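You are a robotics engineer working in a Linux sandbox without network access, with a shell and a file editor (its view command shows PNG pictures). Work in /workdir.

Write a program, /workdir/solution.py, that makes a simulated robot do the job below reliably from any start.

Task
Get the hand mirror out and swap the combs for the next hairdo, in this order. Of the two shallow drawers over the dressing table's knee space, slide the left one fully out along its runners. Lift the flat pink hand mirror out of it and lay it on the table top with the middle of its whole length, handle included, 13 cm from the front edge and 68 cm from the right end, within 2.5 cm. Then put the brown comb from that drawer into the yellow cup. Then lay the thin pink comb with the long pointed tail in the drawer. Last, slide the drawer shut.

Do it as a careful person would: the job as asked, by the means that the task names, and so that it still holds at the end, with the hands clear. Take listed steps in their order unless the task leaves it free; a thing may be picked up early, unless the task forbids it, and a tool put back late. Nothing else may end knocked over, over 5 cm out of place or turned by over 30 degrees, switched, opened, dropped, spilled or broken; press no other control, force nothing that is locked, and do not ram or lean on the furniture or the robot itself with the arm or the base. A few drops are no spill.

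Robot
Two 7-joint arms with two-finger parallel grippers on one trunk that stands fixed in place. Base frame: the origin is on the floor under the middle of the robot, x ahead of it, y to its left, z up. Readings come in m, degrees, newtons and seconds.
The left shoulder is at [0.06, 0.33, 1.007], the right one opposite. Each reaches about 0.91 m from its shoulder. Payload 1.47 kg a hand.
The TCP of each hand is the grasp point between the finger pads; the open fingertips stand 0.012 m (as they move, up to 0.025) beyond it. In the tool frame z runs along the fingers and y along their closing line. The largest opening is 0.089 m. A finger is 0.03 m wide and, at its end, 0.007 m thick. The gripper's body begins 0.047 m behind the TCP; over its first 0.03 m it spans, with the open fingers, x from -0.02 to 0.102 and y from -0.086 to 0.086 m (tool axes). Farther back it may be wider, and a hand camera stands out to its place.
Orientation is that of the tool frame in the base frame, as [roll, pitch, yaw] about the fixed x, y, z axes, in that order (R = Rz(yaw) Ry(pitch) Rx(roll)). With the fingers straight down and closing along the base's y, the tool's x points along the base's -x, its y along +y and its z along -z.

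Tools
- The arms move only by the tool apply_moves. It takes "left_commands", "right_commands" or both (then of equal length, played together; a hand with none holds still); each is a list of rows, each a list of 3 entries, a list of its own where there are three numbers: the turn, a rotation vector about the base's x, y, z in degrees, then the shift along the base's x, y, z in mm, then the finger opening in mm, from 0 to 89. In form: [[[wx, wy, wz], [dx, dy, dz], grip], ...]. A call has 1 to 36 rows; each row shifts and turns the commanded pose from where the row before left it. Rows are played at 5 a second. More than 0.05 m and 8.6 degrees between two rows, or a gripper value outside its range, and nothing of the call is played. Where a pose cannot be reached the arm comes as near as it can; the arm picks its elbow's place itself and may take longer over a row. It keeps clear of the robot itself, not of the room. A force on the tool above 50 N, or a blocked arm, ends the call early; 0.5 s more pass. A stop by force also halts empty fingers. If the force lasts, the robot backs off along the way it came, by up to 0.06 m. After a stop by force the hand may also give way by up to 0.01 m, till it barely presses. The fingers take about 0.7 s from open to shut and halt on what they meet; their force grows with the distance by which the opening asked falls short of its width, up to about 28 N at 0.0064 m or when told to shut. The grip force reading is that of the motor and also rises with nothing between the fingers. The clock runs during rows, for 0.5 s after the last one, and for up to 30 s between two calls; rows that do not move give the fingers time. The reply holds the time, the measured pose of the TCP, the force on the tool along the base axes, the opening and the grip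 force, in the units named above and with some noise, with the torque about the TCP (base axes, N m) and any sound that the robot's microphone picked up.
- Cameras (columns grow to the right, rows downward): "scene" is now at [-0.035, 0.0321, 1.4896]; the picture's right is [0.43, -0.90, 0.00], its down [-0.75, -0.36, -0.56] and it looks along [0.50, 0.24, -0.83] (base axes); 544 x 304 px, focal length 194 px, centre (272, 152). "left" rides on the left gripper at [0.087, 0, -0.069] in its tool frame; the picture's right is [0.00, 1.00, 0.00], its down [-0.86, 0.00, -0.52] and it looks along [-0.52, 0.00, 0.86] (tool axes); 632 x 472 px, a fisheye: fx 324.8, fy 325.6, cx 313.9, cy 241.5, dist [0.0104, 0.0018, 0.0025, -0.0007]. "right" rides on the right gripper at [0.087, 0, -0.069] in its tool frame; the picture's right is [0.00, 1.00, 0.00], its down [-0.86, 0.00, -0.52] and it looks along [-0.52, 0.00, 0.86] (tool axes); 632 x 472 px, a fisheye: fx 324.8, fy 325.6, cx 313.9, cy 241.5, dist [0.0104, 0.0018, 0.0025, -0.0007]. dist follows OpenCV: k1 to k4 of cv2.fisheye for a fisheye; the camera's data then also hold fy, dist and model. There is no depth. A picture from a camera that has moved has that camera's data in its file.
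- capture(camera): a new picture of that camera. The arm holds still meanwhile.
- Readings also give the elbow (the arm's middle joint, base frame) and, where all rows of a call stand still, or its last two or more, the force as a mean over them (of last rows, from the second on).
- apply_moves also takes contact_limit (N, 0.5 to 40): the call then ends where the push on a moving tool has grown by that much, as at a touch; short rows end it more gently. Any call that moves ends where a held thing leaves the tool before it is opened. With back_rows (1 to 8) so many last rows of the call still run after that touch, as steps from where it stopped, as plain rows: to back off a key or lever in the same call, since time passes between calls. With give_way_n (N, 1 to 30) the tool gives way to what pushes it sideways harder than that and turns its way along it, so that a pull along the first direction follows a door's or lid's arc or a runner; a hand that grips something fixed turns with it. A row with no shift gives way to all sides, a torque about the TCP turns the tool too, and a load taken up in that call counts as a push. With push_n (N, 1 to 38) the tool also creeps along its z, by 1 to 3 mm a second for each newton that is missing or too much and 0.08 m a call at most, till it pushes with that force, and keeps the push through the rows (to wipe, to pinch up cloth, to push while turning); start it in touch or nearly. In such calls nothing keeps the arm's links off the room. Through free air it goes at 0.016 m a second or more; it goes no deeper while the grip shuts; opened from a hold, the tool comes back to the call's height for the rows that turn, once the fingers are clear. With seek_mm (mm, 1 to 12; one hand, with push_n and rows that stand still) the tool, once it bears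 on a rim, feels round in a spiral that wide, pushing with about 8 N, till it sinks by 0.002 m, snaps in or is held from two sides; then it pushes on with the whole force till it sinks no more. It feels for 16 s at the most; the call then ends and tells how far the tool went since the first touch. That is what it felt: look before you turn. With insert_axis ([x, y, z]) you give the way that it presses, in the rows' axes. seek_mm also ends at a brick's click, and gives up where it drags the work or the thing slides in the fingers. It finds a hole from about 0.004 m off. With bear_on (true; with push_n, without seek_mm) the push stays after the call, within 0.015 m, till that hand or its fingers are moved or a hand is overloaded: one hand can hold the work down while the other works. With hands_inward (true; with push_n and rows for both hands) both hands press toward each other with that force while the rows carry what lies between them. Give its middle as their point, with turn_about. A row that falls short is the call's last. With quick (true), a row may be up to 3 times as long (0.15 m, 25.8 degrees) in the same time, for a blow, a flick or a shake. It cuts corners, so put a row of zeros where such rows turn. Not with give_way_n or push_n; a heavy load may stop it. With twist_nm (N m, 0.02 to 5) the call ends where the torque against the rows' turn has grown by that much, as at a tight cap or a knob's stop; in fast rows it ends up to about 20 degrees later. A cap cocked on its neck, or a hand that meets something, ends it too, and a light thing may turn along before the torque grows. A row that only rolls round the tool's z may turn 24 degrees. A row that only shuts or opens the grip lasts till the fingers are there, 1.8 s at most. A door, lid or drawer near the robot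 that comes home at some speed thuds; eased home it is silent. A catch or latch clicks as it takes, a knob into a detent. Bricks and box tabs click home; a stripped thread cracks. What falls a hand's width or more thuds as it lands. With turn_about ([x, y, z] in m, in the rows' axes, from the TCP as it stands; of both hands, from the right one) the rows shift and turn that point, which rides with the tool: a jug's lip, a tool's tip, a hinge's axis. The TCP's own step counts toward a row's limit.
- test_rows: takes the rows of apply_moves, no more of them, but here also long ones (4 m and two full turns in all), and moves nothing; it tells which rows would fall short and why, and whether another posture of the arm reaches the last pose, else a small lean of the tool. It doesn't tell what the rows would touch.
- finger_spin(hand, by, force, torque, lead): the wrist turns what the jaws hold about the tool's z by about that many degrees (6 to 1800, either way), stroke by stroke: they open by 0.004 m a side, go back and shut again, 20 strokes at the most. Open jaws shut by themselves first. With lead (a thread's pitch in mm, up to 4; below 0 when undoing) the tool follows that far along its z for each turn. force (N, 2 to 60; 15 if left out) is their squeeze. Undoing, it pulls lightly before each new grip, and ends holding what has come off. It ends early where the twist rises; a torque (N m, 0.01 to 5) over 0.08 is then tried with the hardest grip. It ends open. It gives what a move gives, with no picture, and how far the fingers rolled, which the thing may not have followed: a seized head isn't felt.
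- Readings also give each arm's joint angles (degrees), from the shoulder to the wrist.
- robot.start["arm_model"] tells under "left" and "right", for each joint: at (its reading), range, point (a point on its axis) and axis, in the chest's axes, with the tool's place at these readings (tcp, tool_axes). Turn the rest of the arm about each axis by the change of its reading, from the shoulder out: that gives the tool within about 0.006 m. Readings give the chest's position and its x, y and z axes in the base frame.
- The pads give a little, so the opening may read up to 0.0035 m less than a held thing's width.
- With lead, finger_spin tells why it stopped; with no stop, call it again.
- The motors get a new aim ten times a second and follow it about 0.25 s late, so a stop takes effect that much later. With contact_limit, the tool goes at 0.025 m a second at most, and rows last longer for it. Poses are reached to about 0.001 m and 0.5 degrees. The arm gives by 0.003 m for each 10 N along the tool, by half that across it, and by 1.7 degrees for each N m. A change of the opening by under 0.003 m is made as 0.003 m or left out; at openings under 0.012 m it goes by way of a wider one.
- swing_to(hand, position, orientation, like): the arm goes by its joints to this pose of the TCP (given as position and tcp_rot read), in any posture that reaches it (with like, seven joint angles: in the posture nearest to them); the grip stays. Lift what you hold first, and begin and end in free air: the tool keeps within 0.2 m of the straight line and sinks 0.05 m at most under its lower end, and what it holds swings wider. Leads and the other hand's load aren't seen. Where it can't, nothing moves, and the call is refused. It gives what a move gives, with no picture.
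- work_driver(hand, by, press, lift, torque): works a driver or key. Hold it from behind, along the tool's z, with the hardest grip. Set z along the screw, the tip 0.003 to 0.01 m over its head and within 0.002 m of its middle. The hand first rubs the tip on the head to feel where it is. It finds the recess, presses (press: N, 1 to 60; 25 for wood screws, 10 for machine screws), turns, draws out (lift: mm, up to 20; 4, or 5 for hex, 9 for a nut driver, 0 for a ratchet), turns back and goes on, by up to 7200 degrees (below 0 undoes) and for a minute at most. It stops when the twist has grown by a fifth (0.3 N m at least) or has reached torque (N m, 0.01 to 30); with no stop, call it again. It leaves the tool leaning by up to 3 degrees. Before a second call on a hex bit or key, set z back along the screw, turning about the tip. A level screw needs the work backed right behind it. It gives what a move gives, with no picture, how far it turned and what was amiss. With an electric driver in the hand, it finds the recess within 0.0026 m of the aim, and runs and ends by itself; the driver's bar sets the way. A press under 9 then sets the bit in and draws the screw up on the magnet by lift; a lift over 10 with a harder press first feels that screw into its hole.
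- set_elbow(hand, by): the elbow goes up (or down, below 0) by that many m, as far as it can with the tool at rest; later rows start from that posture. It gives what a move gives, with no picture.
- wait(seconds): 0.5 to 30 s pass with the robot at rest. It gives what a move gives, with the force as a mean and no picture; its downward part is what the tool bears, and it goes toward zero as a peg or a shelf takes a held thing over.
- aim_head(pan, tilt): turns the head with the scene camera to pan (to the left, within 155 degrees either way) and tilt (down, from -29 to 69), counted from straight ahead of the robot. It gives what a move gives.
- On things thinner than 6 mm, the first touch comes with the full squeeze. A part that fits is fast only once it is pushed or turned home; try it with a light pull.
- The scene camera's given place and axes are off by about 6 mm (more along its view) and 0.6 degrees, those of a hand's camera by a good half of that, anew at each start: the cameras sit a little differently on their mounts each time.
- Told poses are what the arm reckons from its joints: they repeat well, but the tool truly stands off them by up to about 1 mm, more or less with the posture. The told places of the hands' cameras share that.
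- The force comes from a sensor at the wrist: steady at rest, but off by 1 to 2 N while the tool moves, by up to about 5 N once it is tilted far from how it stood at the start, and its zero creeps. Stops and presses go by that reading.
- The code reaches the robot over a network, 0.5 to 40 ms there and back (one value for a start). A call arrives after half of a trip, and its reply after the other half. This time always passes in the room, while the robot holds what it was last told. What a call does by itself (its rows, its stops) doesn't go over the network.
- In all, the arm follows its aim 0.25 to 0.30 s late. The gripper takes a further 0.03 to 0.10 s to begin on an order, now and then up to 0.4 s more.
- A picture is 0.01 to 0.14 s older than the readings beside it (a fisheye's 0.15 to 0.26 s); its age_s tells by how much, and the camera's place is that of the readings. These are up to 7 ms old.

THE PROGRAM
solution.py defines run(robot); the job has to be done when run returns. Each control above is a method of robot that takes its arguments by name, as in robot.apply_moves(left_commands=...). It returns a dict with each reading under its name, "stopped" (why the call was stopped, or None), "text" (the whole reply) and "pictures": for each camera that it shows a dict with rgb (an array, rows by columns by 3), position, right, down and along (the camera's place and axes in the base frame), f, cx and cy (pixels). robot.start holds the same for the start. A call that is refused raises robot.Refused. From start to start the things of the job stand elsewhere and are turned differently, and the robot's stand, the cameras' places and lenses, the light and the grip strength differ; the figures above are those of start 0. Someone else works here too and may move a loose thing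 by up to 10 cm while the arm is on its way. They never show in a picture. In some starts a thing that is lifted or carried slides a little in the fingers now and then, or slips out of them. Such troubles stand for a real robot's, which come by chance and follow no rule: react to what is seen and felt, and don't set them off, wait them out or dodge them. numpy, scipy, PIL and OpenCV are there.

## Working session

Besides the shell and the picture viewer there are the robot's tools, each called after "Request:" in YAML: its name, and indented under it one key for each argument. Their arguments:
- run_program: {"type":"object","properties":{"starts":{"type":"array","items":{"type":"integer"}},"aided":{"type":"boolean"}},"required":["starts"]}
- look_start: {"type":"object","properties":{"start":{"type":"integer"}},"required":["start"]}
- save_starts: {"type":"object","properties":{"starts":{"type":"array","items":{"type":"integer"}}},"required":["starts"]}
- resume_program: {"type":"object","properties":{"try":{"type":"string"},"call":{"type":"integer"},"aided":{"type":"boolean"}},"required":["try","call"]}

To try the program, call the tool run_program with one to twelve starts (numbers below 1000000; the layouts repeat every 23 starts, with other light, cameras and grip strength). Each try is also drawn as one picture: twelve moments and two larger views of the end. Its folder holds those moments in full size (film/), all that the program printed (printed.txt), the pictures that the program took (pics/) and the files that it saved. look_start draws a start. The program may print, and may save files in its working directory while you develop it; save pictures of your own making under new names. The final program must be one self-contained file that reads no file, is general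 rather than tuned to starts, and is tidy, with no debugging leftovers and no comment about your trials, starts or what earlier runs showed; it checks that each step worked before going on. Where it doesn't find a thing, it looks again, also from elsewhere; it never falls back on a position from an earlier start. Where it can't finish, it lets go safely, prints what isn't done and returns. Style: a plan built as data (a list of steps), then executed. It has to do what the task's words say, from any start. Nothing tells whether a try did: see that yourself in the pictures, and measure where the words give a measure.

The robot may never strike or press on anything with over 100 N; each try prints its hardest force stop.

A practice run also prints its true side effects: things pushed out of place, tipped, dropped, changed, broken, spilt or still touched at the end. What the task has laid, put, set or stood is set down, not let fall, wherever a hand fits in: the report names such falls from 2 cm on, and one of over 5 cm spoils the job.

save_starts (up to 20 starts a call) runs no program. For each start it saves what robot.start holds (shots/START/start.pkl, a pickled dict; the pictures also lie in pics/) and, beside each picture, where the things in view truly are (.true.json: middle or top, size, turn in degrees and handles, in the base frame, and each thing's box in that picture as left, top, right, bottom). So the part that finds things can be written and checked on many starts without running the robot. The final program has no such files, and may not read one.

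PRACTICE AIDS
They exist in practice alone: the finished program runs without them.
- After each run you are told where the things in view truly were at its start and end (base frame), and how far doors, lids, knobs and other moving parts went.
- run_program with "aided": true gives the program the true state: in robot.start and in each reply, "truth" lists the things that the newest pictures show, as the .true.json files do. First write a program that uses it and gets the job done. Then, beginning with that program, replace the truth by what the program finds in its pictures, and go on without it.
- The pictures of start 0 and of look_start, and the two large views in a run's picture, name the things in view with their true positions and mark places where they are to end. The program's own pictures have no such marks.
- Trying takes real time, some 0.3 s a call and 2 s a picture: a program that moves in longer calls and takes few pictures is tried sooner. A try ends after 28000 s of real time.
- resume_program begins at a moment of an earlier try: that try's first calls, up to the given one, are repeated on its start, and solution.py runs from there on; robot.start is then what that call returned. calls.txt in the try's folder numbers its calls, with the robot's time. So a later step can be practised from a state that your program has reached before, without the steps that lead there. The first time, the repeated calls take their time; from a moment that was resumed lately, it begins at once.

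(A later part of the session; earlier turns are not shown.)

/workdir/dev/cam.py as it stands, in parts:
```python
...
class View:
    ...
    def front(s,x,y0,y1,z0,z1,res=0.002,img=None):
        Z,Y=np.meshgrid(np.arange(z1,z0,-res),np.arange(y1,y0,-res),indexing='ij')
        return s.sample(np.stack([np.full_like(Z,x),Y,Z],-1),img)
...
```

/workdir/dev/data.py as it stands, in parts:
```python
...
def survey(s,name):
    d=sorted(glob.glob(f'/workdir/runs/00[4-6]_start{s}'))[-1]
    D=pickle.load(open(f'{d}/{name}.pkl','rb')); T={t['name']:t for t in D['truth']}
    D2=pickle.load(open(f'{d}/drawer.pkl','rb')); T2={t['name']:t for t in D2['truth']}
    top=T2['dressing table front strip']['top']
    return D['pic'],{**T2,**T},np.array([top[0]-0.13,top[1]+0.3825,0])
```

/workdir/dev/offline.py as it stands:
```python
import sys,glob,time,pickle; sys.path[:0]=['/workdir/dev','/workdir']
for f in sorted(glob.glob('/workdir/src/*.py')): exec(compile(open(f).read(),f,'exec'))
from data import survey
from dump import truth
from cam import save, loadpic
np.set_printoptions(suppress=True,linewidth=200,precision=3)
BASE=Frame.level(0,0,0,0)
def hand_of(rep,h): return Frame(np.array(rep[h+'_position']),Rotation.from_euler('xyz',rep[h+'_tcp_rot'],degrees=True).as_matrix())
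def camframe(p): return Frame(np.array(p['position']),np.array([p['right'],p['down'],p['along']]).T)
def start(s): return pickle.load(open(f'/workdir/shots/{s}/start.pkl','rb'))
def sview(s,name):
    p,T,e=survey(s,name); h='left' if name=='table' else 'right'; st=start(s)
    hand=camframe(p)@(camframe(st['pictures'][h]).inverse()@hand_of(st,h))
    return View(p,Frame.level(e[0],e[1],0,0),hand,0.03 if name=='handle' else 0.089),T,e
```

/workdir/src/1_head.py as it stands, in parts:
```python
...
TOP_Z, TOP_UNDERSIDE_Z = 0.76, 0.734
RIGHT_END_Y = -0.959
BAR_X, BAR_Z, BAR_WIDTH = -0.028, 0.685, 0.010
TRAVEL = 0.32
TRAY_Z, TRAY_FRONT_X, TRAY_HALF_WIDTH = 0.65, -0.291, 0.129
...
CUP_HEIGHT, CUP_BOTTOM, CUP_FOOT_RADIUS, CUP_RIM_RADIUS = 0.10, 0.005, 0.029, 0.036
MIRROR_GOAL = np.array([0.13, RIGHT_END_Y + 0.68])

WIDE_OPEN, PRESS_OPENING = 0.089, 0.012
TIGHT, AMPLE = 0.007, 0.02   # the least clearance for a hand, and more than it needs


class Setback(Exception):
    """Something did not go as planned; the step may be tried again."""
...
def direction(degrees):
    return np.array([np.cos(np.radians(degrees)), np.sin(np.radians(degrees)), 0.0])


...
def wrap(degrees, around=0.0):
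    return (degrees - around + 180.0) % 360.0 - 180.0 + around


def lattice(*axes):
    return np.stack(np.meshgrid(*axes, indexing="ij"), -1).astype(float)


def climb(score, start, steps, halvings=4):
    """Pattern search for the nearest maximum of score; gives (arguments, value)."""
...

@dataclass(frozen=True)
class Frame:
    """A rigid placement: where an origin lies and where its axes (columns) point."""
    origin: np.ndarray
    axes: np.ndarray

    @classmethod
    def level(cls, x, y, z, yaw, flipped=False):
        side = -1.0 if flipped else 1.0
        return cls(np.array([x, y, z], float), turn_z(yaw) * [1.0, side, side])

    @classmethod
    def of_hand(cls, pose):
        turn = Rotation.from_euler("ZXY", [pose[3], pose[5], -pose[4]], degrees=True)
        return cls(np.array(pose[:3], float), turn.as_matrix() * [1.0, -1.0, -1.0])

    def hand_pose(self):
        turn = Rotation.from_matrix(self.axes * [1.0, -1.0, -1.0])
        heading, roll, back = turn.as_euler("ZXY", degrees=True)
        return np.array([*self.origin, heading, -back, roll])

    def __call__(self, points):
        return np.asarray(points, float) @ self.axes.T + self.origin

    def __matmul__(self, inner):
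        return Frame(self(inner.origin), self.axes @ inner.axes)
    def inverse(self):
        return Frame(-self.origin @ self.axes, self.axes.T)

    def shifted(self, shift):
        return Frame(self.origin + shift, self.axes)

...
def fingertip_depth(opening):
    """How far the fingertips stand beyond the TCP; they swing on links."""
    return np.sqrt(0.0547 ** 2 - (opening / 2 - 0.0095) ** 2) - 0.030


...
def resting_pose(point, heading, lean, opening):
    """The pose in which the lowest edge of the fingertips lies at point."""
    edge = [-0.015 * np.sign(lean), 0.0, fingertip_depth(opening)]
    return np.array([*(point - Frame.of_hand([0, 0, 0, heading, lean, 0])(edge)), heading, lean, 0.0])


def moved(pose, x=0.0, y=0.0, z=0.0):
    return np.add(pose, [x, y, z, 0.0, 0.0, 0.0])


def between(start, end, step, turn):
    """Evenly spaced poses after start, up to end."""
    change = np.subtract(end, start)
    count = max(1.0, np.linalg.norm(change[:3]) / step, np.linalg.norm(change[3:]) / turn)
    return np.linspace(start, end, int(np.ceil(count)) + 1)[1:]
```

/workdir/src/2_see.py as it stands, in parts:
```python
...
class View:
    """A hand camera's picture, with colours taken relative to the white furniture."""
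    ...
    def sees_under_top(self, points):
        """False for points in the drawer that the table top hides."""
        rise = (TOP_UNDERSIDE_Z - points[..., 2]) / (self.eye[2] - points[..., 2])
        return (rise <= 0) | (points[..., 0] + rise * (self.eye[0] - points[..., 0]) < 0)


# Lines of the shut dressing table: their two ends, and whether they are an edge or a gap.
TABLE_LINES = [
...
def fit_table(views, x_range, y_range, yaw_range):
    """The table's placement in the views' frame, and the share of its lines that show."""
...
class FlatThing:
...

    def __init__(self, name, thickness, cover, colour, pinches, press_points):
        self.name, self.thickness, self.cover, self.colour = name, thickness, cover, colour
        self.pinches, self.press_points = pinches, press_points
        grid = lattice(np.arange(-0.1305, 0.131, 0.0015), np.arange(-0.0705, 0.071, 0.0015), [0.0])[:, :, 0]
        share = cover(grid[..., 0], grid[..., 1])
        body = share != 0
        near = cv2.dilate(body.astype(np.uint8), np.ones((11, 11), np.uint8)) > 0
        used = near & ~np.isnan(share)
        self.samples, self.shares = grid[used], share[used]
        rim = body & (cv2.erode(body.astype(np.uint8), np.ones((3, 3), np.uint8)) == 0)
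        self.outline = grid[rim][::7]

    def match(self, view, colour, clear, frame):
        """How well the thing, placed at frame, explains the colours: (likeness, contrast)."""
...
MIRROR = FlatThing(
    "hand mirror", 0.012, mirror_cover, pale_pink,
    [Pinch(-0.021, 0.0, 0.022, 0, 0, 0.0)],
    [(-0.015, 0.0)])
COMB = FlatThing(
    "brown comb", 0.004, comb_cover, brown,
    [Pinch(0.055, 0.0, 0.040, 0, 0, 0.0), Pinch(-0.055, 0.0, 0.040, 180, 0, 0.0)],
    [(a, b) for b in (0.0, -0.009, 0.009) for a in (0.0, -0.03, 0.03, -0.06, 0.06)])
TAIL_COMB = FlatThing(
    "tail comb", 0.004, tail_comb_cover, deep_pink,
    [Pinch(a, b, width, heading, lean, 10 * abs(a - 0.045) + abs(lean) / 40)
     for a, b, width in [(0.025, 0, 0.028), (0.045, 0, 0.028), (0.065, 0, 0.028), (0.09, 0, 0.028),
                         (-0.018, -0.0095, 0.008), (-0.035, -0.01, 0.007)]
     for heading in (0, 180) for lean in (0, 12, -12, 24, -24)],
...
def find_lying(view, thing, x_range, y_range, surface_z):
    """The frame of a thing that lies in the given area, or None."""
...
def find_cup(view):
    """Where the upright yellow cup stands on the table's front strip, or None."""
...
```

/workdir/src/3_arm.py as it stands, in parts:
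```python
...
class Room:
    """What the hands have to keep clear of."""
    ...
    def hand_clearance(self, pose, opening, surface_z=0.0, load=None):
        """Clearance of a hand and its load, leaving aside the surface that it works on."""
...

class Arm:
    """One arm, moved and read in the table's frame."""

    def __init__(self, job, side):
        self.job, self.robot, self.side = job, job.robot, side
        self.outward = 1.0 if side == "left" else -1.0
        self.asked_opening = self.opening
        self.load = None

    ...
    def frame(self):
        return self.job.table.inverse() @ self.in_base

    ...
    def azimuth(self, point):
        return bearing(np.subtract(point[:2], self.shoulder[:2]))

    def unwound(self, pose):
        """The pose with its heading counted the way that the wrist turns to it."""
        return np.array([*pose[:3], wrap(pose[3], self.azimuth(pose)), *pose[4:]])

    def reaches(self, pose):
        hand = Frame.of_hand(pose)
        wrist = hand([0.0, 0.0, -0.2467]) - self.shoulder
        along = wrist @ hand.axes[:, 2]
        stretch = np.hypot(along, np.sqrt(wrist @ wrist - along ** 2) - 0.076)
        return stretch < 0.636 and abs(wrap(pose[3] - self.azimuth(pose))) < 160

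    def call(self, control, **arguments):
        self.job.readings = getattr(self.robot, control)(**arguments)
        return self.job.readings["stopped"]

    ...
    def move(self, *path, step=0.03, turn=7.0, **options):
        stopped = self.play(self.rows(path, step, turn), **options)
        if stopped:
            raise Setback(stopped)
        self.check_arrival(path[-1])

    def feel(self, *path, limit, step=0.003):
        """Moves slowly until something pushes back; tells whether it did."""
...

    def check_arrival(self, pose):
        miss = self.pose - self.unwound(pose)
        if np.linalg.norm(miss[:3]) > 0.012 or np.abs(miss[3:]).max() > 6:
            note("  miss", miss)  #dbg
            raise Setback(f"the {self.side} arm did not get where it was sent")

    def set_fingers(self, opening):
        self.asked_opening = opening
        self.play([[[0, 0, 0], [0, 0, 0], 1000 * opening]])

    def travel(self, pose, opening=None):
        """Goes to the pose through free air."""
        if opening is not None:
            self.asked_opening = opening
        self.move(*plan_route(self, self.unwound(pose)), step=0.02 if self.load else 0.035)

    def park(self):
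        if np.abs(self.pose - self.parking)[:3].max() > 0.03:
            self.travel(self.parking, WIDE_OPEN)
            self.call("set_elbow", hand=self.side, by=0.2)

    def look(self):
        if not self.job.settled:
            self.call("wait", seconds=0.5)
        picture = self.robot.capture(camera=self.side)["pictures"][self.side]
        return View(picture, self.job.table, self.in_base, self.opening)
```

```bash
cd /workdir; python3 - <<'E'
s=open('src/3_arm.py').read()
a=s.index('@dataclass(frozen=True)\nclass Load'); b=s.index('class Arm:')
s=s[:a]+'''@dataclass(frozen=True)
class Load:
    """A thing in the fingers. In tool axes: its frame were it level, and where it is pinched."""
    thing: FlatThing
    seat: Frame
    pivot: np.ndarray
    sag: float = 0.0

    @classmethod
    def pinched(cls, thing, pinch, flipped=False):
        lying = Frame.level(0, 0, thing.thickness / 2, 0, flipped)
        point = lying([pinch.along, pinch.across, 0.0])
        to_tool = Frame.of_hand(resting_pose(point * [1, 1, 0], pinch.heading, pinch.lean, pinch.width)).inverse()
        return cls(thing, to_tool @ lying, to_tool(point))

    @property
    def grip(self):
        tilt = Rotation.from_euler("y", self.sag, degrees=True).as_matrix()
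        return Frame(self.pivot - tilt @ self.pivot, tilt) @ self.seat

    def slid(self, by, sag):
        return Load(self.thing, self.seat.shifted(by * self.seat.axes[:, 0]), self.pivot, sag)


'''+s[b:]
a=s.index('    def travel(')
s=s[:a]+'''    def travel(self, pose, opening=None):
        """Goes to the pose through free air, with the fingers no wider than they have to be."""
        if opening is not None and opening < self.asked_opening - 0.002:
            self.set_fingers(opening)
        if not self.is_at(pose, 0.001, 1.0):
            self.move(*plan_route(self, self.unwound(pose)), step=0.02 if self.load else 0.035)
        if opening is not None and opening > self.asked_opening + 0.002:
            self.set_fingers(opening)

    def swing_to_parking(self):
        """Takes up a posture with the elbow high and the wrist unwound."""
        goal = self.job.table @ Frame.of_hand(self.parking)
        self.call("swing_to", hand=self.side, position=goal.origin.tolist(), like=[0, -10, 0, 100, 0, 55, 0],
                  orientation=Rotation.from_matrix(goal.axes).as_euler("xyz", degrees=True).tolist())

    def park(self):
        if not self.is_at(self.parking, 0.03, 5.0):
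            self.travel(self.parking, WIDE_OPEN)
            self.swing_to_parking()

    def look(self):
        self.call("wait", seconds=0.5)
        picture = self.robot.capture(camera=self.side)["pictures"][self.side]
        return View(picture, self.job.table, self.in_base, self.opening)


'''
a=s.index('    def check_arrival('); b=s.index('    def set_fingers')
s=s[:a]+'''    def is_at(self, pose, metres, degrees):
        miss = self.pose - self.unwound(pose)
        return np.linalg.norm(miss[:3]) < metres and np.abs(miss[3:]).max() < degrees

    def check_arrival(self, pose):
        if not self.is_at(pose, 0.012, 6.0):
            note("  miss", self.pose - self.unwound(pose))  #dbg
            raise Setback(f"the {self.side} arm did not get where it was sent")

'''+s[b:]
open('src/3_arm.py','w').write(s)
s=open('src/2_see.py').read()
a=s.index('        rise = (TOP_UNDERSIDE_Z'); b=s.index('# Lines of the shut')
s=s[:a]+'''        slope = (self.eye[0] - points[..., 0]) / (self.eye[2] - points[..., 2])
        passing_x = points[..., 0] + slope * (np.where(slope < 0, TOP_UNDERSIDE_Z, TOP_Z) - points[..., 2])
        return (points[..., 2] > TOP_UNDERSIDE_Z) | (passing_x < 0)


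'''+s[b:]
open('src/2_see.py','w').write(s)
E
cat > src/4_plan.py <<'E'
# ---------------------------------------------------------------- planning

def along_path(path, step=0.02, turn=10.0):
    return itertools.chain([path[0]], *(between(a, b, step, turn) for a, b in zip(path, path[1:])))


def plan_route(arm, target):
    """Waypoints of a short way to the target that keeps the hand and its load clear of the room."""
    start, weights = arm.pose, np.array([1, 1, 1, 0.001, 0.001, 0.001])

    def clearance(pose):
        return arm.job.room.hand_clearance(pose, arm.opening, load=arm.load)

    ends = [(end, clearance(end)) for end in (start, target)]

    def is_free(pose):
        needed = min(free + 0.2 * np.linalg.norm(np.delete((pose - end) * weights, 2)) for end, free in ends)
        near_start = np.linalg.norm((pose - start) * weights) < 0.03
        return (near_start or arm.reaches(pose, 0.0)) and clearance(pose) > min(needed, AMPLE) - 0.002

    routes = [[start, target]]
    for z in np.arange(min(start[2], target[2]), 1.16, 0.03):
        first, last = (moved(end, z=max(0.0, z - end[2])) for end in (start, target))
        routes.append([start, first, last, target])
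        for x, y in itertools.product((-0.15, 0.0), (-0.2, 0.0, 0.15)):
            for turns in ((start, start), (start, target), (target, target)):
                routes.append([start, first, *(np.array([x, y, z, *end[3:]]) for end in turns), last, target])
    for route in sorted(routes, key=lambda r: np.linalg.norm(np.diff(r, axis=0) * weights, axis=1).sum()):
        if all(map(is_free, route)) and all(map(is_free, along_path(route))):
            return route[1:]
    note("  no route", start, target, [f for _, f in ends])  #dbg
    raise Setback(f"there is no free way for the {arm.side} arm")


@dataclass(frozen=True)
class Grasp:
    """A planned pinch; pose is where the open fingertips touch the surface."""
    arm: Arm
    pose: np.ndarray
    opening: float
    pinch: Pinch

    @property
    def hover(self):
        return moved(self.pose, z=HOVER)


@dataclass(frozen=True)
class Slide:
    """A planned slide; pose is where the fingertips touch the thing."""
    arm: Arm
    pose: np.ndarray
    shift: np.ndarray
    opening: float = PRESS_OPENING

    @property
    def poised(self):
        return moved(self.pose, z=0.008)

    @property
    def hover(self):
        return backed_off(self.poised, HOVER)

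    @property
    def path(self):
        end = moved(self.pose, *self.shift)
        return [self.hover, self.poised, self.pose, end, moved(end, z=0.03)]


def surface_under(thing, place):
    return place.origin[2] - thing.thickness / 2


def path_clearance(arm, path, opening, surface_z, least):
    """The clearance along a path, or None if that is under least or the path is out of reach."""
    free = AMPLE
    if not all(arm.reaches(pose) for pose in path):
        return None
    for pose in along_path(path):
        free = min(free, arm.job.room.hand_clearance(pose, opening, surface_z))
        if free < least:
            return None
    return free


def possible_grasps(arms, thing, place, least):
    """Yields (cost, grasp) for each way to pinch the thing where it lies and lift it straight up."""
    surface_z = surface_under(thing, place)
    if surface_z < TOP_UNDERSIDE_Z and place(thing.outline)[:, 0].max() > -least:
        return
    for (rank, arm), pinch in itertools.product(enumerate(arms), thing.pinches):
        opening, point = pinch.width + PINCH_PLAY, [*place([pinch.along, pinch.across, 0.0])[:2], surface_z]
        grasp = Grasp(arm, resting_pose(point, place.yaw + pinch.heading, pinch.lean, opening), opening, pinch)
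        free = path_clearance(arm, [grasp.pose, grasp.hover], opening, surface_z, least)
        if free is not None:
            wrist_turn = abs(wrap(grasp.pose[3] - arm.azimuth(grasp.pose)))
            at_hand = arm.is_at(grasp.hover, NEARBY, 10.0)
            yield pinch.cost + 0.4 * rank + 40 * (AMPLE - free) + wrist_turn / 600 - at_hand, grasp


def cheapest(options):
    return min(options, key=lambda option: option[0], default=(None, None))[1]


def possible_presses(arms, thing, place, shift):
    """Yields (cost, slide) for each way to press on the thing and slide it by shift."""
    surface_z = surface_under(thing, place)
    for arm, (rank, point), heading, lean in itertools.product(
            arms, enumerate(thing.press_points), (0, 45, -45, 90, -90), (0, 25, 45)):
        top = [*place([*point, 0.0])[:2], surface_z + thing.thickness]
        slide = Slide(arm, resting_pose(top, heading, lean, PRESS_OPENING), shift)
        free = path_clearance(arm, slide.path, PRESS_OPENING, surface_z, TIGHT)
        if free is not None:
            yield 100 * (AMPLE - free) + 0.03 * rank + abs(lean - 25) / 200 + abs(heading) / 300, slide


def plan_slide(job, arms, thing, place):
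    """A short slide that brings the thing to where one of the arms has room to pinch it."""
    in_drawer = place.origin[2] < TOP_Z
    outline = place(thing.outline) + [0, 0, AMPLE]
    gap = min(job.room.clearance(outline) - 0.002, 0.008)
    for length, angle in itertools.product(np.arange(0.03, 0.25, 0.015), (180, 0, 150, 210, 90, 270, 120, 240, 45, 315)):
        shift = length * direction(angle)
        there = place.shifted(shift)
        if not in_drawer and there.origin[0] < 0.05:
            continue
        if any(job.room.clearance(outline + share * shift) < gap for share in (0.25, 0.5, 0.75, 1.0)):
            continue
        if next(possible_grasps(arms, thing, place.shifted(shift - 0.01 * direction(angle)), 0.016), None):
            slide = cheapest(possible_presses([job.right] if in_drawer else arms, thing, place, shift))
            if slide:
                return slide
    return None


def plan_laying(arm, spots, surface_z):
    """Poses that bring the load down, its lowest end first, to lie at the best of the spots (x, y, yaw)."""
    load, room, options = arm.load, arm.job.room, []
    flipped = load.seat.axes[2, 2] > 0
    for rank, (x, y, yaw) in enumerate(spots):
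        lying = Frame.level(x, y, surface_z + load.thing.thickness / 2, yaw, flipped)
        hand = lying @ load.seat.inverse()
        low_end = load.thing.outline[(hand @ load.grip)(load.thing.outline)[:, 2].argmin()]
        path = [moved(hand.hand_pose(), *(lying(low_end) - (hand @ load.slid(0, sag).grip)(low_end)))
                for sag in np.linspace(load.sag, 0, 2 + int(abs(load.sag) / 10))]
        path.insert(0, moved(path[0], z=0.03))
        free = path_clearance(arm, path + [moved(path[-1], z=HOVER)], arm.opening + PINCH_PLAY, surface_z, TIGHT)
        around = room.clearance(lying(load.thing.outline) + [0, 0, AMPLE])
        if free is not None and around > TIGHT:
            wrist_turn = abs(wrap(path[0][3] - arm.azimuth(path[0])))
            options.append((40 * (AMPLE - min(free, around)) + 0.03 * rank + wrist_turn / 900, path))
    return cheapest(options)


def plan_dip(arm, load, cup):
    """The pose in which the comb, held upright by its upper end, stands on the cup's bottom."""
    ends = load.grip([[-0.0875, 0, 0], [0.0875, 0, 0]])
    foot = ends[ends[:, 0].argmin()]
    for slant, swerve in itertools.product((10, 5, 15), (0, 15, -15, 30, -30)):
        heading = arm.azimuth(cup) + swerve
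        pose = np.array([0, 0, 0, heading, 90 - slant - load.sag, 0])
        pose[:3] = [*cup, TOP_Z + CUP_BOTTOM] - 0.0004 * slant * direction(heading) - Frame.of_hand(pose)(foot)
        if path_clearance(arm, [pose, moved(pose, z=DIP)], 0.04 + PINCH_PLAY, 0.0, 0.010) is not None:
            return pose
    return None


E
cat > src/5_job.py <<'E'
# ---------------------------------------------------------------- the job's state and its searches

IN_DRAWER = ((TRAY_FRONT_X, 0.10), (-0.12, 0.12), TRAY_Z)
ON_TOP = ((-0.01, 0.32), (-0.50, 0.40), TOP_Z)

# From where to look over an area: an arm, and its pose (None for its parking pose).
VIEWPOINTS = {
    IN_DRAWER: [("right", [-0.168, 0.0, 0.88, 180, 0, 0]),
                ("right", [-0.190, 0.0, 0.80, 170, 0, 0]),
                ("right", [-0.200, 0.0, 0.88, 0, 20, 0])],
    ON_TOP: [("left", None), ("right", None),
             ("left", [0.08, 0.12, 1.05, 0, 35, 0]), ("right", [0.06, -0.18, 1.05, 0, 35, 0])],
}

DRAWER_SPOTS = [(x, 0.0, yaw) for x in (-0.18, -0.15) for yaw in (90, -90)]


class Job:
    """What is known about the table, the room and the arms."""

    def __init__(self, robot):
        self.robot, self.readings = robot, robot.start
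        self.table = Frame.level(0, 0, 0, 0)
        self.room = Room()
        self.left, self.right = Arm(self, "left"), Arm(self, "right")

    def other(self, arm):
        return self.left if arm is self.right else self.right

    def use(self, arm):
        self.other(arm).park()
        return arm

    def views(self, area):
        for side, pose in VIEWPOINTS[area]:
            arm = self.use(getattr(self, side))
            if pose is None:
                arm.park()
            else:
                arm.travel(np.array(pose, float), WIDE_OPEN)
            yield arm.look()

    def locate(self, thing, likely_area):
        """Looks for a thing where it is likely to be, from one place after another, then elsewhere."""
        for area in sorted(VIEWPOINTS, key=lambda area: area != likely_area):
            for view in self.views(area):
                place = find_lying(view, thing, *area)
                if place is not None:
                    return place
        raise Setback(f"the {thing.name} is not to be seen")

    def locate_again(self, arm, thing, place):
        """Looks from where the arm is whether the thing is still there; searches if it is not."""
        around = [(middle - 0.03, middle + 0.03) for middle in place.origin[:2]]
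        return (find_lying(arm.look(), thing, *around, surface_under(thing, place))
                or self.locate(thing, IN_DRAWER if place.origin[2] < TOP_Z else ON_TOP))

    def locate_cup(self):
        for view in self.views(ON_TOP):
            cup = find_cup(view)
            if cup is not None:
                self.room.cup = cup
                return cup
        raise Setback("the yellow cup is not to be seen standing on the table")

    def watch_cup(self, busy_arm):
        """Has the parked arm check on the cup; tells whether it was seen."""
        cup = find_cup(self.other(busy_arm).look())
        if cup is not None:
            self.room.cup = cup
        return cup is not None


# ---------------------------------------------------------------- the drawer

def bar_pose(out, roll):
    return backed_off(np.array([BAR_X - out, 0.0, BAR_Z, 90, 0, roll]), BAR_DEPTH)


def find_table(job):
    """Finds the table in the hands' pictures, and then its distance by touching the drawer's front."""
    views = [View(job.robot.start["pictures"][arm.side], job.table, arm.in_base, arm.opening)
             for arm in (job.left, job.right)]
    table, share = fit_table(views, (0.45, 0.85), (-0.15, 0.35), (-10, 10))
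    note("  table", table.origin, table.yaw, share)  #dbg
    if share < 0.25:
        raise Setback("the dressing table is not to be seen")
    job.table = table
    job.left.swing_to_parking()
    job.right.swing_to_parking()
    job.locate_cup()
    arm = job.right
    touching = backed_off(np.array([FRONT_X, 0.0, 0.715, 90, 0, STEEP_ROLL]), fingertip_depth(PRESS_OPENING))
    arm.travel(moved(touching, x=-0.035), PRESS_OPENING)
    if not arm.feel(moved(touching, x=0.02), limit=4):
        raise Setback("the drawer's front is not where it was seen")
    tips = arm.frame([[0, side * (arm.opening / 2 + 0.007), fingertip_depth(arm.opening)] for side in (1, -1)])
    job.table = table @ Frame.level(tips[:, 0].max() - FRONT_X, 0, 0, 0)
    note("  table by touch", job.table.origin)  #dbg
    arm.move(backed_off(arm.pose, 0.04))


def haul_drawer(job, roll, goal):
    """Takes the drawer by its bar and moves it to goal; at either end it is eased against its stop."""
    arm, room = job.use(job.right), job.room
    arm.travel(backed_off(bar_pose(room.drawer_out, roll), 0.05), BAR_OPENING)
    arm.move(backed_off(bar_pose(room.drawer_out, roll), 0.028))
    arm.feel(bar_pose(room.drawer_out, roll), limit=8)
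    arm.set_fingers(0.0)

    def still_to_go():
        if abs(arm.opening - BAR_WIDTH) > 0.005:
            raise Setback("the drawer's bar is not in the fingers")
        room.drawer_out = BAR_X - arm.frame([0, 0, BAR_DEPTH])[0]
        note("  drawer out", room.drawer_out)  #dbg
        return goal - room.drawer_out

    way, to_stop = np.sign(still_to_go()), goal in (0.0, TRAVEL)
    try:
        arm.move(moved(arm.pose, x=way * 0.012 * to_stop - still_to_go()), step=0.01, give_way_n=5)
    finally:
        still_to_go()
    if to_stop:
        limits = (12, 20, 30)
        if not any(arm.feel(moved(arm.pose, x=-way * 0.03), limit=limit, step=0.002)
                   and way * still_to_go() < 0.004 for limit in limits):
            raise Setback("the drawer did not come to its stop")
    arm.set_fingers(BAR_OPENING)
    arm.move(backed_off(arm.pose, 0.05), step=0.015)


def open_drawer(job):
    if job.room.drawer_out < REGRIP_AT - 0.02:
        haul_drawer(job, STEEP_ROLL, REGRIP_AT)
    haul_drawer(job, SLIGHT_ROLL, TRAVEL)


def shut_drawer(job):
    if job.room.drawer_out > REGRIP_AT + 0.02:
        haul_drawer(job, SLIGHT_ROLL, REGRIP_AT)
    haul_drawer(job, STEEP_ROLL, 0.0)


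# ---------------------------------------------------------------- taking and laying

def do_slide(slide):
    arm = slide.arm
    arm.move(slide.hover)
    if arm.feel(slide.poised, limit=5, step=0.005):
        raise Setback("something is in the way of the fingers")
    if not arm.feel(moved(slide.pose, z=-0.008), limit=3, step=0.0015):
        raise Setback("the fingers felt nothing to press on")
    pressing = moved(arm.pose, z=-0.0015)
    end = moved(pressing, *slide.shift)
    arm.move(pressing, end, end, moved(end, z=0.03), step=0.008)


def check_load(arm):
    """Makes sure that the thing is still held, and sees how it has slid and sagged in the fingers."""
    view, load = arm.look(), arm.load
    if arm.opening < 0.002:
        raise Setback(f"the {load.thing.name} has slipped out of the fingers")
    colour = load.thing.colour(view)

    def likeness(change):
        return load.thing.match(view, colour, view.clear, view.hand @ load.slid(*change).grip)[0]

    guesses = lattice(np.arange(-0.03, 0.031, 0.005), load.sag + np.arange(-60, 61, 5)).reshape(-1, 2)
    change, best = climb(likeness, max(guesses, key=likeness), [0.003, 3.0], 3)
    note("  in hand", change, best, "before", load.sag, likeness([0, load.sag]))  #dbg
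    if best > max(0.5, likeness([0.0, load.sag]) + 0.02):
        arm.load = load.slid(*change)
    note_load(arm)  #dbg


def do_grasp(grasp, thing, place):
    arm, pinch = grasp.arm, grasp.pinch
    arm.move(grasp.hover, moved(grasp.pose, z=0.035), step=0.015)
    touched = (arm.feel(moved(grasp.pose, z=0.006), limit=3, step=0.005)
               or arm.feel(moved(grasp.pose, z=-0.006), limit=3, step=0.0015))
    note("  touch", touched, arm.pose - arm.unwound(grasp.pose))  #dbg
    if not touched or arm.pose[2] > grasp.pose[2] + 0.003:
        raise Setback(f"the fingers did not come down on both sides of the {thing.name}")
    arm.move(moved(arm.pose, z=fingertip_depth(pinch.width) - fingertip_depth(grasp.opening) - 0.0003))
    arm.set_fingers(0.0)
    if not max(0.002, pinch.width - 0.008) < arm.opening < pinch.width + 0.012:
        raise Setback(f"the {thing.name} is not between the fingers")
    arm.load = Load.pinched(thing, pinch, flipped=place.axes[2, 2] < 0)
    arm.move(moved(arm.pose, z=thing.lift), step=0.01)
    check_load(arm)


def take(job, arms, thing, area):
    """Picks the thing up, after sliding it to where the fingers fit if need be; gives the arm."""
    place, least = job.locate(thing, area), 0.011
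    for _ in range(10):
        action = (cheapest(possible_grasps(arms, thing, place, least)) or plan_slide(job, arms, thing, place)
                  or cheapest(possible_grasps(arms, thing, place, 0.003)))
        if action is None:
            break
        arm = job.use(action.arm)
        note("  action", type(action).__name__, arm.side, action.pose, getattr(action, "pinch", None), getattr(action, "shift", None))  #dbg
        if not arm.is_at(action.hover, NEARBY, 10.0) or abs(arm.asked_opening - action.opening) > 0.002:
            arm.travel(action.hover, action.opening)
            if place.origin[2] > TOP_Z:
                job.watch_cup(arm)
            place, least = job.locate_again(arm, thing, place), 0.005 if isinstance(action, Grasp) else 0.017
        elif isinstance(action, Slide):
            do_slide(action)
            place, least = place.shifted(action.shift), 0.011
        else:
            do_grasp(action, thing, place)
            return arm
    raise Setback(f"the hands cannot get at the {thing.name}")


def lay_down(arm, spots, surface_z):
    """Carries the load to one of the spots, lowers it until the fingertips touch, and lets go."""
    for _ in range(4):
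        path = plan_laying(arm, spots, surface_z)
        if path is None:
            raise Setback(f"there is no room to lay the {arm.load.thing.name} down")
        if arm.is_at(path[0], NEARBY, 10.0):
            break
        arm.travel(path[0])
        check_load(arm)
    arm.move(path[0], step=0.01)
    touched = (arm.feel(*(moved(pose, z=0.004) for pose in path[1:]), limit=6, step=0.004)
               or arm.feel(moved(path[-1], z=-0.008), limit=4, step=0.0015))
    note("  laid", touched, arm.pose - arm.unwound(path[-1]))  #dbg
    if not touched or arm.pose[2] > path[-1][2] + 0.012:
        raise Setback(f"the {arm.load.thing.name} did not come to rest")
    arm.load = None
    arm.set_fingers(arm.opening + PINCH_PLAY)
    arm.move(moved(arm.pose, z=HOVER), step=0.015)


def lay_mirror(job):
    arm = take(job, [job.right], MIRROR, IN_DRAWER)
    job.watch_cup(arm)
    lay_down(arm, [(*MIRROR_GOAL, yaw) for yaw in (-90, -60, -120, -30, 90, 60, 120, 30, 0)], TOP_Z)
    arm.park()
    place = job.locate_again(arm, MIRROR, Frame.level(*MIRROR_GOAL, TOP_Z + MIRROR.thickness / 2, 0))
    if np.linalg.norm(place.origin[:2] - MIRROR_GOAL) > 0.018:
        raise Setback("the hand mirror lies off its place")


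def cup_comb(job):
    cup = job.locate_cup()
    arms = [arm for arm in (job.right, job.left) if plan_dip(arm, Load.pinched(COMB, COMB.pinches[0]), cup) is not None]
    arm = take(job, arms, COMB, IN_DRAWER)
    for _ in range(5):
        job.watch_cup(arm)
        standing = plan_dip(arm, arm.load, job.room.cup)
        if standing is None:
            raise Setback("the cup is out of reach")
        note("  dip", arm.side, standing)  #dbg
        if arm.is_at(moved(standing, z=DIP), NEARBY, 10.0):
            break
        arm.travel(moved(standing, z=DIP))
        check_load(arm)
    arm.move(moved(standing, z=DIP), step=0.01)
    touched = arm.feel(moved(standing, z=-0.012), limit=2, step=0.004)
    note("  dipped", touched, arm.pose - arm.unwound(standing))  #dbg
    job.watch_cup(arm)
    arm.look()  #dbg
    if not touched or arm.pose[2] > standing[2] + 0.018:
        raise Setback("the comb did not reach the cup's bottom")
    arm.load = None
    arm.set_fingers(arm.opening + PINCH_PLAY)
    arm.move(backed_off(arm.pose, 0.09), step=0.012)
    job.room.cup_is_filled = True
    job.watch_cup(arm)


def lay_tail_comb(job):
    job.locate_cup()
    arm = take(job, [job.left, job.right], TAIL_COMB, ON_TOP)
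    lay_down(arm, DRAWER_SPOTS, TRAY_Z)
    if job.locate(TAIL_COMB, IN_DRAWER).origin[2] > TOP_Z:
        raise Setback("the tail comb is not in the drawer")


# ---------------------------------------------------------------- the plan

@dataclass(frozen=True)
class Step:
    """One part of the job; do(job) checks its own outcome and raises Setback if it is amiss."""
    aim: str
    do: Callable
    tries: int


PLAN = [
    Step("find the dressing table", find_table, 1),
    Step("slide the left drawer fully out", open_drawer, 3),
    Step("lay the hand mirror on the table top", lay_mirror, 4),
    Step("put the brown comb into the yellow cup", cup_comb, 4),
    Step("lay the tail comb in the drawer", lay_tail_comb, 4),
    Step("slide the drawer shut", shut_drawer, 3),
]


def let_go(job):
    """Sets down what a hand still holds, and gets the hands into free air."""
    for arm in (job.left, job.right):
        arm.call("wait", seconds=0.5)
        if arm.load is not None and arm.opening > 0.002:
            arm.move(moved(arm.pose, z=0.03), step=0.01)
            lay_down(arm, DRAWER_SPOTS, TRAY_Z)
        elif not arm.is_at(arm.parking, 0.03, 5.0):
            arm.load = None
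            if arm.asked_opening == 0.0:
                arm.set_fingers(arm.opening + 0.014)
            arm.move(backed_off(arm.pose, 0.04), step=0.012)


def carry_out(step, job):
    for _ in range(step.tries):
        note("STEP", step.aim)  #dbg
        try:
            step.do(job)
            return True
        except (Setback, job.robot.Refused) as trouble:
            print(f"{step.aim}: {trouble}")
            note("SETBACK", trouble)  #dbg
        try:
            let_go(job)
        except (Setback, job.robot.Refused) as trouble:
            print(f"letting go: {trouble}")
            note("SETBACK in let_go", trouble)  #dbg
    return False


def run(robot):
    job = Job(robot)
    for number, step in enumerate(PLAN):
        if not carry_out(step, job):
            print("Not done: " + "; ".join(left.aim for left in PLAN[number:]) + ".")
            return
    job.right.park()
    print("The job is done.")
E
python3 - <<'E'
s=open('/workdir/src/1_head.py').read()
s=s.replace("BAR_X, BAR_Z, BAR_WIDTH = -0.028","FRONT_X = 0.003\nBAR_X, BAR_Z, BAR_WIDTH = -0.028")
s=s.replace("""WIDE_OPEN, PRESS_OPENING = 0.089, 0.012
TIGHT, AMPLE = 0.007, 0.02   # the least clearance for a hand, and more than it needs
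""","""# How the hands work (m, degrees).
WIDE_OPEN, PRESS_OPENING, BAR_OPENING = 0.089, 0.012, 0.024
PINCH_PLAY = 0.016                   # how much wider than a thing the fingers open
TIGHT, AMPLE = 0.007, 0.02           # the least clearance for a hand, and more than it needs
HOVER, NEARBY = 0.06, 0.015          # height of the last look, and what may be corrected from there
DIP = 0.12                           # from over the cup's rim down to its bottom
BAR_DEPTH = 0.008                    # how far beyond the TCP the drawer's bar is held
STEEP_ROLL, SLIGHT_ROLL = -48, -18   # the hand's slant on the bar: near the table, and near the trunk
REGRIP_AT = 0.12                     # how far out the drawer is when the slant is changed
""")
s=s.replace('''def between(start''','''def backed_off(pose, distance):
    return moved(pose, *(-distance * Frame.of_hand(pose).axes[:, 2]))


def between(start''')
open('/workdir/src/1_head.py','w').write(s)
s=open('/workdir/src/3_arm.py').read()
s=s.replace("def reaches(self, pose):","def reaches(self, pose, reserve=0.004):")
s=s.replace("return stretch < 0.636 and abs(wrap(pose[3] - self.azimuth(pose))) < 160","return stretch < 0.64 - reserve and abs(wrap(pose[3] - self.azimuth(pose))) < 165 - 2000 * reserve")
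open('/workdir/src/3_arm.py','w').write(s)
s=open('/workdir/src/2_see.py').read()
s=s.replace("def __init__(self, name, thickness, cover, colour, pinches, press_points):\n        self.name, self.thickness, self.cover, self.colour = name, thickness, cover, colour",
"def __init__(self, name, thickness, lift, cover, colour, pinches, press_points):\n        self.name, self.thickness, self.lift, self.colour = name, thickness, lift, colour")
s=s.replace('"hand mirror", 0.012,','"hand mirror", 0.012, 0.14,').replace('"brown comb", 0.004,','"brown comb", 0.004, 0.06,').replace('"tail comb", 0.004,','"tail comb", 0.004, 0.04,')
open('/workdir/src/2_see.py','w').write(s)
E
cat > dev/hooks.py <<'E'


# ---- dev hooks
import pickle, time as _time
np.set_printoptions(suppress=True, linewidth=250, precision=4)
_S = {"truth": {}, "n": 0, "job": None, "origin": None}
def note(*a):
    with open("log.txt", "a") as f: print(*a, file=f)
_NAMES = {"hand mirror": "hand mirror", "brown comb": "comb", "tail comb": "pink tail comb"}
def note_load(arm):
    f = arm.frame @ arm.load.grip
    t = _S["truth"].get(_NAMES[arm.load.thing.name])
    if t: note("  load est", f.origin, "sag", arm.load.sag, "true", arm.job.table.inverse()(t["centre"]), t.get("tilt"))
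class _Proxy:
    def __init__(s, r): s.r = r; s.start = r.start; s.Refused = r.Refused
    def __getattr__(s, name):
        def f(**k):
            rep = getattr(s.r, name)(**k); _S["n"] += 1; job = _S["job"]; inv = job.table.inverse()
            if name == "capture":
                T = {t["name"]: t for t in rep.get("truth", [])}; _S["truth"] = T
                arm = getattr(job, k["camera"], None)
                pic = dict(rep["pictures"][k["camera"]])
                pickle.dump({"pic": pic, "truth": T, "table": (job.table.origin, job.table.axes), "readings": {a: b for a, b in job.readings.items() if a not in ("pictures", "truth")},
                             "load": arm and arm.load and (arm.load.thing.name, arm.load.seat.origin, arm.load.seat.axes, arm.load.pivot, arm.load.sag)}, open("v%03d.pkl" % _S["n"], "wb"))
                note(_S["n"], "capture", k["camera"], *[f"| {n} {inv(T[n]['centre'])} {T[n].get('yaw')} {T[n].get('tilt')}" for n in ("hand mirror", "comb", "pink tail comb", "plastic cup") if n in T])
            elif name != "wait":
                h = k.get("hand") or ("left" if "left_commands" in k else "right")
                fr = inv @ Frame(np.array(rep[h + "_position"]), Rotation.from_euler("xyz", rep[h + "_tcp_rot"], degrees=True).as_matrix()); p = fr.hand_pose()
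                note(_S["n"], name[:5], h[0], "t%.1f" % rep["time"], p[:3], np.round(p[3:]), "F", rep[h + "_contact_force"], "o", rep[h + "_opening"], rep[h + "_grasp_force"],
                     "q", [round(q) for q in rep[h + "_joint angles"]], "ez %.2f" % rep[h + "_elbow"][2], {a: b for a, b in k.items() if a in ("contact_limit", "give_way_n")} or "", (rep["stopped"] or "")[:140], rep.get("sound") or rep.get("sounds") or "")
            return rep
        return f
_Job, _run = Job, run
class Job(_Job):
    def __init__(s, r): _S["job"] = s; super().__init__(r)
def run(robot):
    t0 = _time.process_time()
    try: _run(_Proxy(robot))
    finally: note("cpu", _time.process_time() - t0)
E
cat > build.sh <<'E'
#!/bin/bash
cd /workdir
if [ "$1" = final ]; then cat src/*.py | grep -v '#dbg$' > solution.py; else cat src/*.py dev/hooks.py > solution.py; fi
python3 -m py_compile solution.py && rm -rf __pycache__ && wc -l solution.py
E
chmod +x build.sh; ./build.sh; sed -i 's/^from data import survey/def note(*a):\n    if VERBOSE: print(*a)\nVERBOSE=False\nfrom data import survey/' dev/offline.py
cat > dev/t2.py <<'E'
exec(open('/workdir/dev/offline.py').read())
class R: pass
for s in range(23):
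    r=R(); r.start=start(s); job=Job(r)
    p,T,e=survey(s,'drawer'); p,T1,e=survey(s,'table'); T={**T1,**T}
    job.table=Frame.level(e[0],e[1],0,0); job.room.drawer_out=.32; job.room.cup=(np.array(T['plastic cup']['centre'])-e)[:2]
    out=[]
    t0=time.time()
    for thing,n in ((MIRROR,'hand mirror'),(COMB,'comb'),(TAIL_COMB,'pink tail comb')):
        v,_,_=sview(s,'table' if thing is TAIL_COMB else 'drawer')
        c=np.array(T[n]['centre'])-e
        place=find_lying(v,thing,(c[0]-.02,c[0]+.02),(c[1]-.02,c[1]+.02),TOP_Z if thing is TAIL_COMB else TRAY_Z); place=Frame(c,place.axes)
        arms=[job.right] if thing is MIRROR else [job.left,job.right] if thing is TAIL_COMB else [a for a in (job.right,job.left) if plan_dip(a,Load.pinched(COMB,COMB.pinches[0]),job.room.cup) is not None]
        job.room.cup_is_filled=thing is TAIL_COMB
        g=cheapest(possible_grasps(arms,thing,place,.011)); txt=''
        if not g:
            sl=plan_slide(job,arms,thing,place)
            if sl: txt=f'slide {sl.arm.side[0]} {sl.pose[3:5]} {sl.shift[:2]} '; g=cheapest(possible_grasps(arms,thing,place.shifted(sl.shift),.011))
        out.append(txt+(f'{g.arm.side[0]} a{g.pinch.along} h{g.pinch.heading} l{g.pinch.lean}' if g else 'NONE'))
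    print(s,' | '.join(out),'%.1fs'%(time.time()-t0), [round(r.start[h+'_position'][2],2) for h in ('left','right')])
E
python3 dev/t2.py
```

```text
1192 solution.py
0 slide r [ 0. 45.] [-0.075  0.   ] r a-0.021 h0 l0 | slide r [0. 0.] [0.06 0.  ] r a-0.055 h180 l0 | slide l [-45.  25.] [-0.03  0.  ] l a0.09 h0 l0 3.5s [1.11, 1.15]
1 slide r [0. 0.] [0.03 0.  ] r a-0.021 h0 l0 | slide r [ 0. 45.] [-0.052 -0.03 ] r a0.055 h0 l0 | l a0.045 h0 l0 3.5s [1.11, 1.14]
2 r a-0.021 h0 l0 | NONE | l a0.025 h0 l12 3.2s [1.09, 1.16]
3 slide r [0. 0.] [0.03 0.  ] r a-0.021 h0 l0 | slide r [ 0. 45.] [-0.06  0.  ] r a0.055 h0 l0 | l a0.045 h0 l0 3.5s [1.13, 1.16]
4 slide r [0. 0.] [0.045 0.   ] r a-0.021 h0 l0 | r a-0.055 h180 l0 | l a0.045 h0 l0 3.1s [1.12, 1.09]
5 r a-0.021 h0 l0 | slide r [ 0. 45.] [-0.06  0.  ] r a0.055 h0 l0 | l a-0.035 h180 l-24 3.3s [1.15, 1.09]
6 slide r [0. 0.] [0.03 0.  ] r a-0.021 h0 l0 | slide r [ 0. 45.] [-0.06  0.  ] r a-0.055 h180 l0 | l a0.045 h180 l0 3.6s [1.12, 1.13]
7 r a-0.021 h0 l0 | slide r [ 0. 45.] [-0.06  0.  ] r a-0.055 h180 l0 | l a-0.018 h180 l-24 3.5s [1.12, 1.12]
8 slide r [0. 0.] [0.03 0.  ] r a-0.021 h0 l0 | r a-0.055 h180 l0 | l a0.045 h180 l0 2.8s [1.18, 1.11]
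9 r a-0.021 h0 l0 | slide r [ 0. 45.] [-0.105  0.   ] r a-0.055 h180 l0 | slide l [-45.  25.] [-0.045  0.   ] l a0.025 h0 l24 3.3s [1.17, 1.13]
10 slide r [0. 0.] [0.03 0.  ] r a-0.021 h0 l0 | slide r [ 0. 45.] [-0.09  0.  ] r a0.055 h0 l0 | l a0.045 h0 l0 3.1s [1.16, 1.15]
11 r a-0.021 h0 l0 | slide r [ 0. 45.] [-0.06  0.  ] r a-0.055 h180 l0 | l a0.045 h180 l0 3.7s [1.13, 1.08]
12 r a-0.021 h0 l0 | slide r [ 0. 45.] [-0.06  0.  ] r a-0.055 h180 l0 | slide l [ 0. 25.] [-0.067  0.117] l a0.025 h0 l0 3.8s [1.18, 1.1]
13 r a-0.021 h0 l0 | slide r [ 0. 45.] [-0.015 -0.026] r a0.055 h0 l0 | l a-0.035 h0 l24 3.3s [1.1, 1.13]
14 r a-0.021 h0 l0 | slide r [ 0. 45.] [-0.045  0.   ] r a-0.055 h180 l0 | l a0.045 h0 l12 3.5s [1.11, 1.07]
15 r a-0.021 h0 l0 | slide r [ 0. 45.] [-0.045  0.   ] r a-0.055 h180 l0 | l a0.045 h180 l0 4.1s [1.11, 1.15]
16 r a-0.021 h0 l0 | slide r [ 0. 45.] [-0.045  0.   ] r a-0.055 h180 l0 | l a0.025 h0 l0 3.9s [1.13, 1.07]
17 r a-0.021 h0 l0 | slide r [ 0. 45.] [-0.045  0.   ] r a-0.055 h180 l0 | l a-0.018 h0 l0 3.3s [1.13, 1.13]
18 slide r [0. 0.] [0.03 0.  ] r a-0.021 h0 l0 | slide r [ 0. 45.] [-0.045  0.   ] r a0.055 h0 l0 | NONE 4.5s [1.11, 1.08]
19 r a-0.021 h0 l0 | slide r [ 0. 45.] [-0.105  0.   ] r a0.055 h0 l0 | l a0.09 h0 l-24 3.5s [1.12, 1.07]
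20 slide r [0. 0.] [0.045 0.   ] r a-0.021 h0 l0 | r a0.055 h0 l0 | l a0.045 h180 l0 3.1s [1.11, 1.17]
21 r a-0.021 h0 l0 | slide r [ 0. 45.] [-0.075  0.   ] r a0.055 h0 l0 | slide l [-45.  25.] [0.   0.03] l a0.045 h0 l0 3.2s [1.17, 1.18]
22 r a-0.021 h0 l0 | slide r [ 0. 45.] [-0.045  0.   ] r a-0.055 h180 l0 | l a0.045 h180 l0 3.9s [1.14, 1.13]
```

Request:
run_program:
  starts: [22]
  aided: true

```text
start 22: the program ran to its end; ended at 70 s after 41 calls; force stops 1, the hardest at 62 N; side effects: hand mirror was dragged, not carried; picture: runs/012_start22/film.png
truly, at the start (base frame, m): left shallow drawer middle [0.764, 0.082, 0.665], slid to 0.0 (shut 0.0, open 0.32); dressing table front strip top [0.73, -0.3, 0.76], turned -90.0 degrees; plastic cup middle [0.684, 0.041, 0.81], turned 5.0 degrees; pink tail comb middle [0.708, 0.256, 0.762], turned -92.0 degrees; tablet power button middle [0.51, 0.423, 0.951], slid to -0.0 (shut 0.0, open 0.001); grey tablet middle [0.455, 0.425, 0.856], turned -40.0 degrees; tray release button middle [0.397, 0.322, 0.74], slid to -0.0 (shut 0.0, open 0.006); grey tablet stand middle [0.452, 0.421, 0.813], turned -40.0 degrees
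truly, at the end (base frame, m): left shallow drawer middle [0.444, 0.082, 0.665], slid to 0.3195 (shut 0.0, open 0.32); hand mirror middle [0.435, 0.083, 0.656], turned -90.0 degrees; dressing table front strip top [0.73, -0.3, 0.76], turned -90.0 degrees; comb middle [0.545, 0.082, 0.652], turned -85.0 degrees; plastic cup middle [0.684, 0.041, 0.81], turned 5.0 degrees; pink tail comb middle [0.708, 0.256, 0.762], turned -92.0 degrees; left shallow drawer tray top [0.502, 0.082, 0.65], turned -90.0 degrees; tablet power button middle [0.51, 0.423, 0.951], slid to -0.0 (shut 0.0, open 0.001); grey tablet middle [0.455, 0.425, 0.856], turned -40.0 degrees; grey tablet stand middle [0.452, 0.421, 0.813], turned -40.0 degrees; tray release button middle [0.397, 0.322, 0.74], slid to -0.0 (shut 0.0, open 0.006); white teddy bear middle [0.771, 0.535, 0.816]; pink silk peony middle [0.86, 0.63, 0.937], turned -63.0 degrees; high chair tray middle [0.399, 0.478, 0.741], slid to 0.0 (shut 0.0, open 0.07); cream heart pot middle [0.885, 0.608, 0.914], turned -90.0 degrees; right little drawer middle [0.876, 0.535, 0.806], slid to 0.0 (shut 0.0, open 0.052)
truly, parts that move: left shallow drawer slides from 0 (shut) to 320 (open) mm: 0 at the start, 0 to 320 on the way, 319.5 at the end; tablet power button slides from 0 (shut) to 1 (open) mm: -0 at the start, -0 to -0 on the way, -0 at the end; tray release button slides from 0 (shut) to 6 (open) mm: -0 at the start, -0 to -0 on the way, -0 at the end; high chair tray slides from 0 (shut) to 70 (open) mm: 0 at the start, 0 to 0 on the way, 0 at the end; right little drawer slides from 0 (shut) to 52 (open) mm: 0 at the start, 0 to 0 on the way, 0 at the end; middle little drawer slides from 0 (shut) to 52 (open) mm: 0 at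 the start, 0 to 0 on the way, 0 at the end
slide the left drawer fully out: the right arm did not get where it was sent
letting go: the right arm did not get where it was sent
slide the left drawer fully out: the right arm did not get where it was sent
letting go: the right arm did not get where it was sent
slide the left drawer fully out: stopped in row 1 (right hand): the force on the tool passed its limit at 62 N (the readings are from after the stop); the commanded pose is now the measured one
Not done: slide the left drawer fully out; lay the hand mirror on the table top; put the brown comb into the yellow cup; lay the tail comb in the drawer; slide the drawer shut.
```

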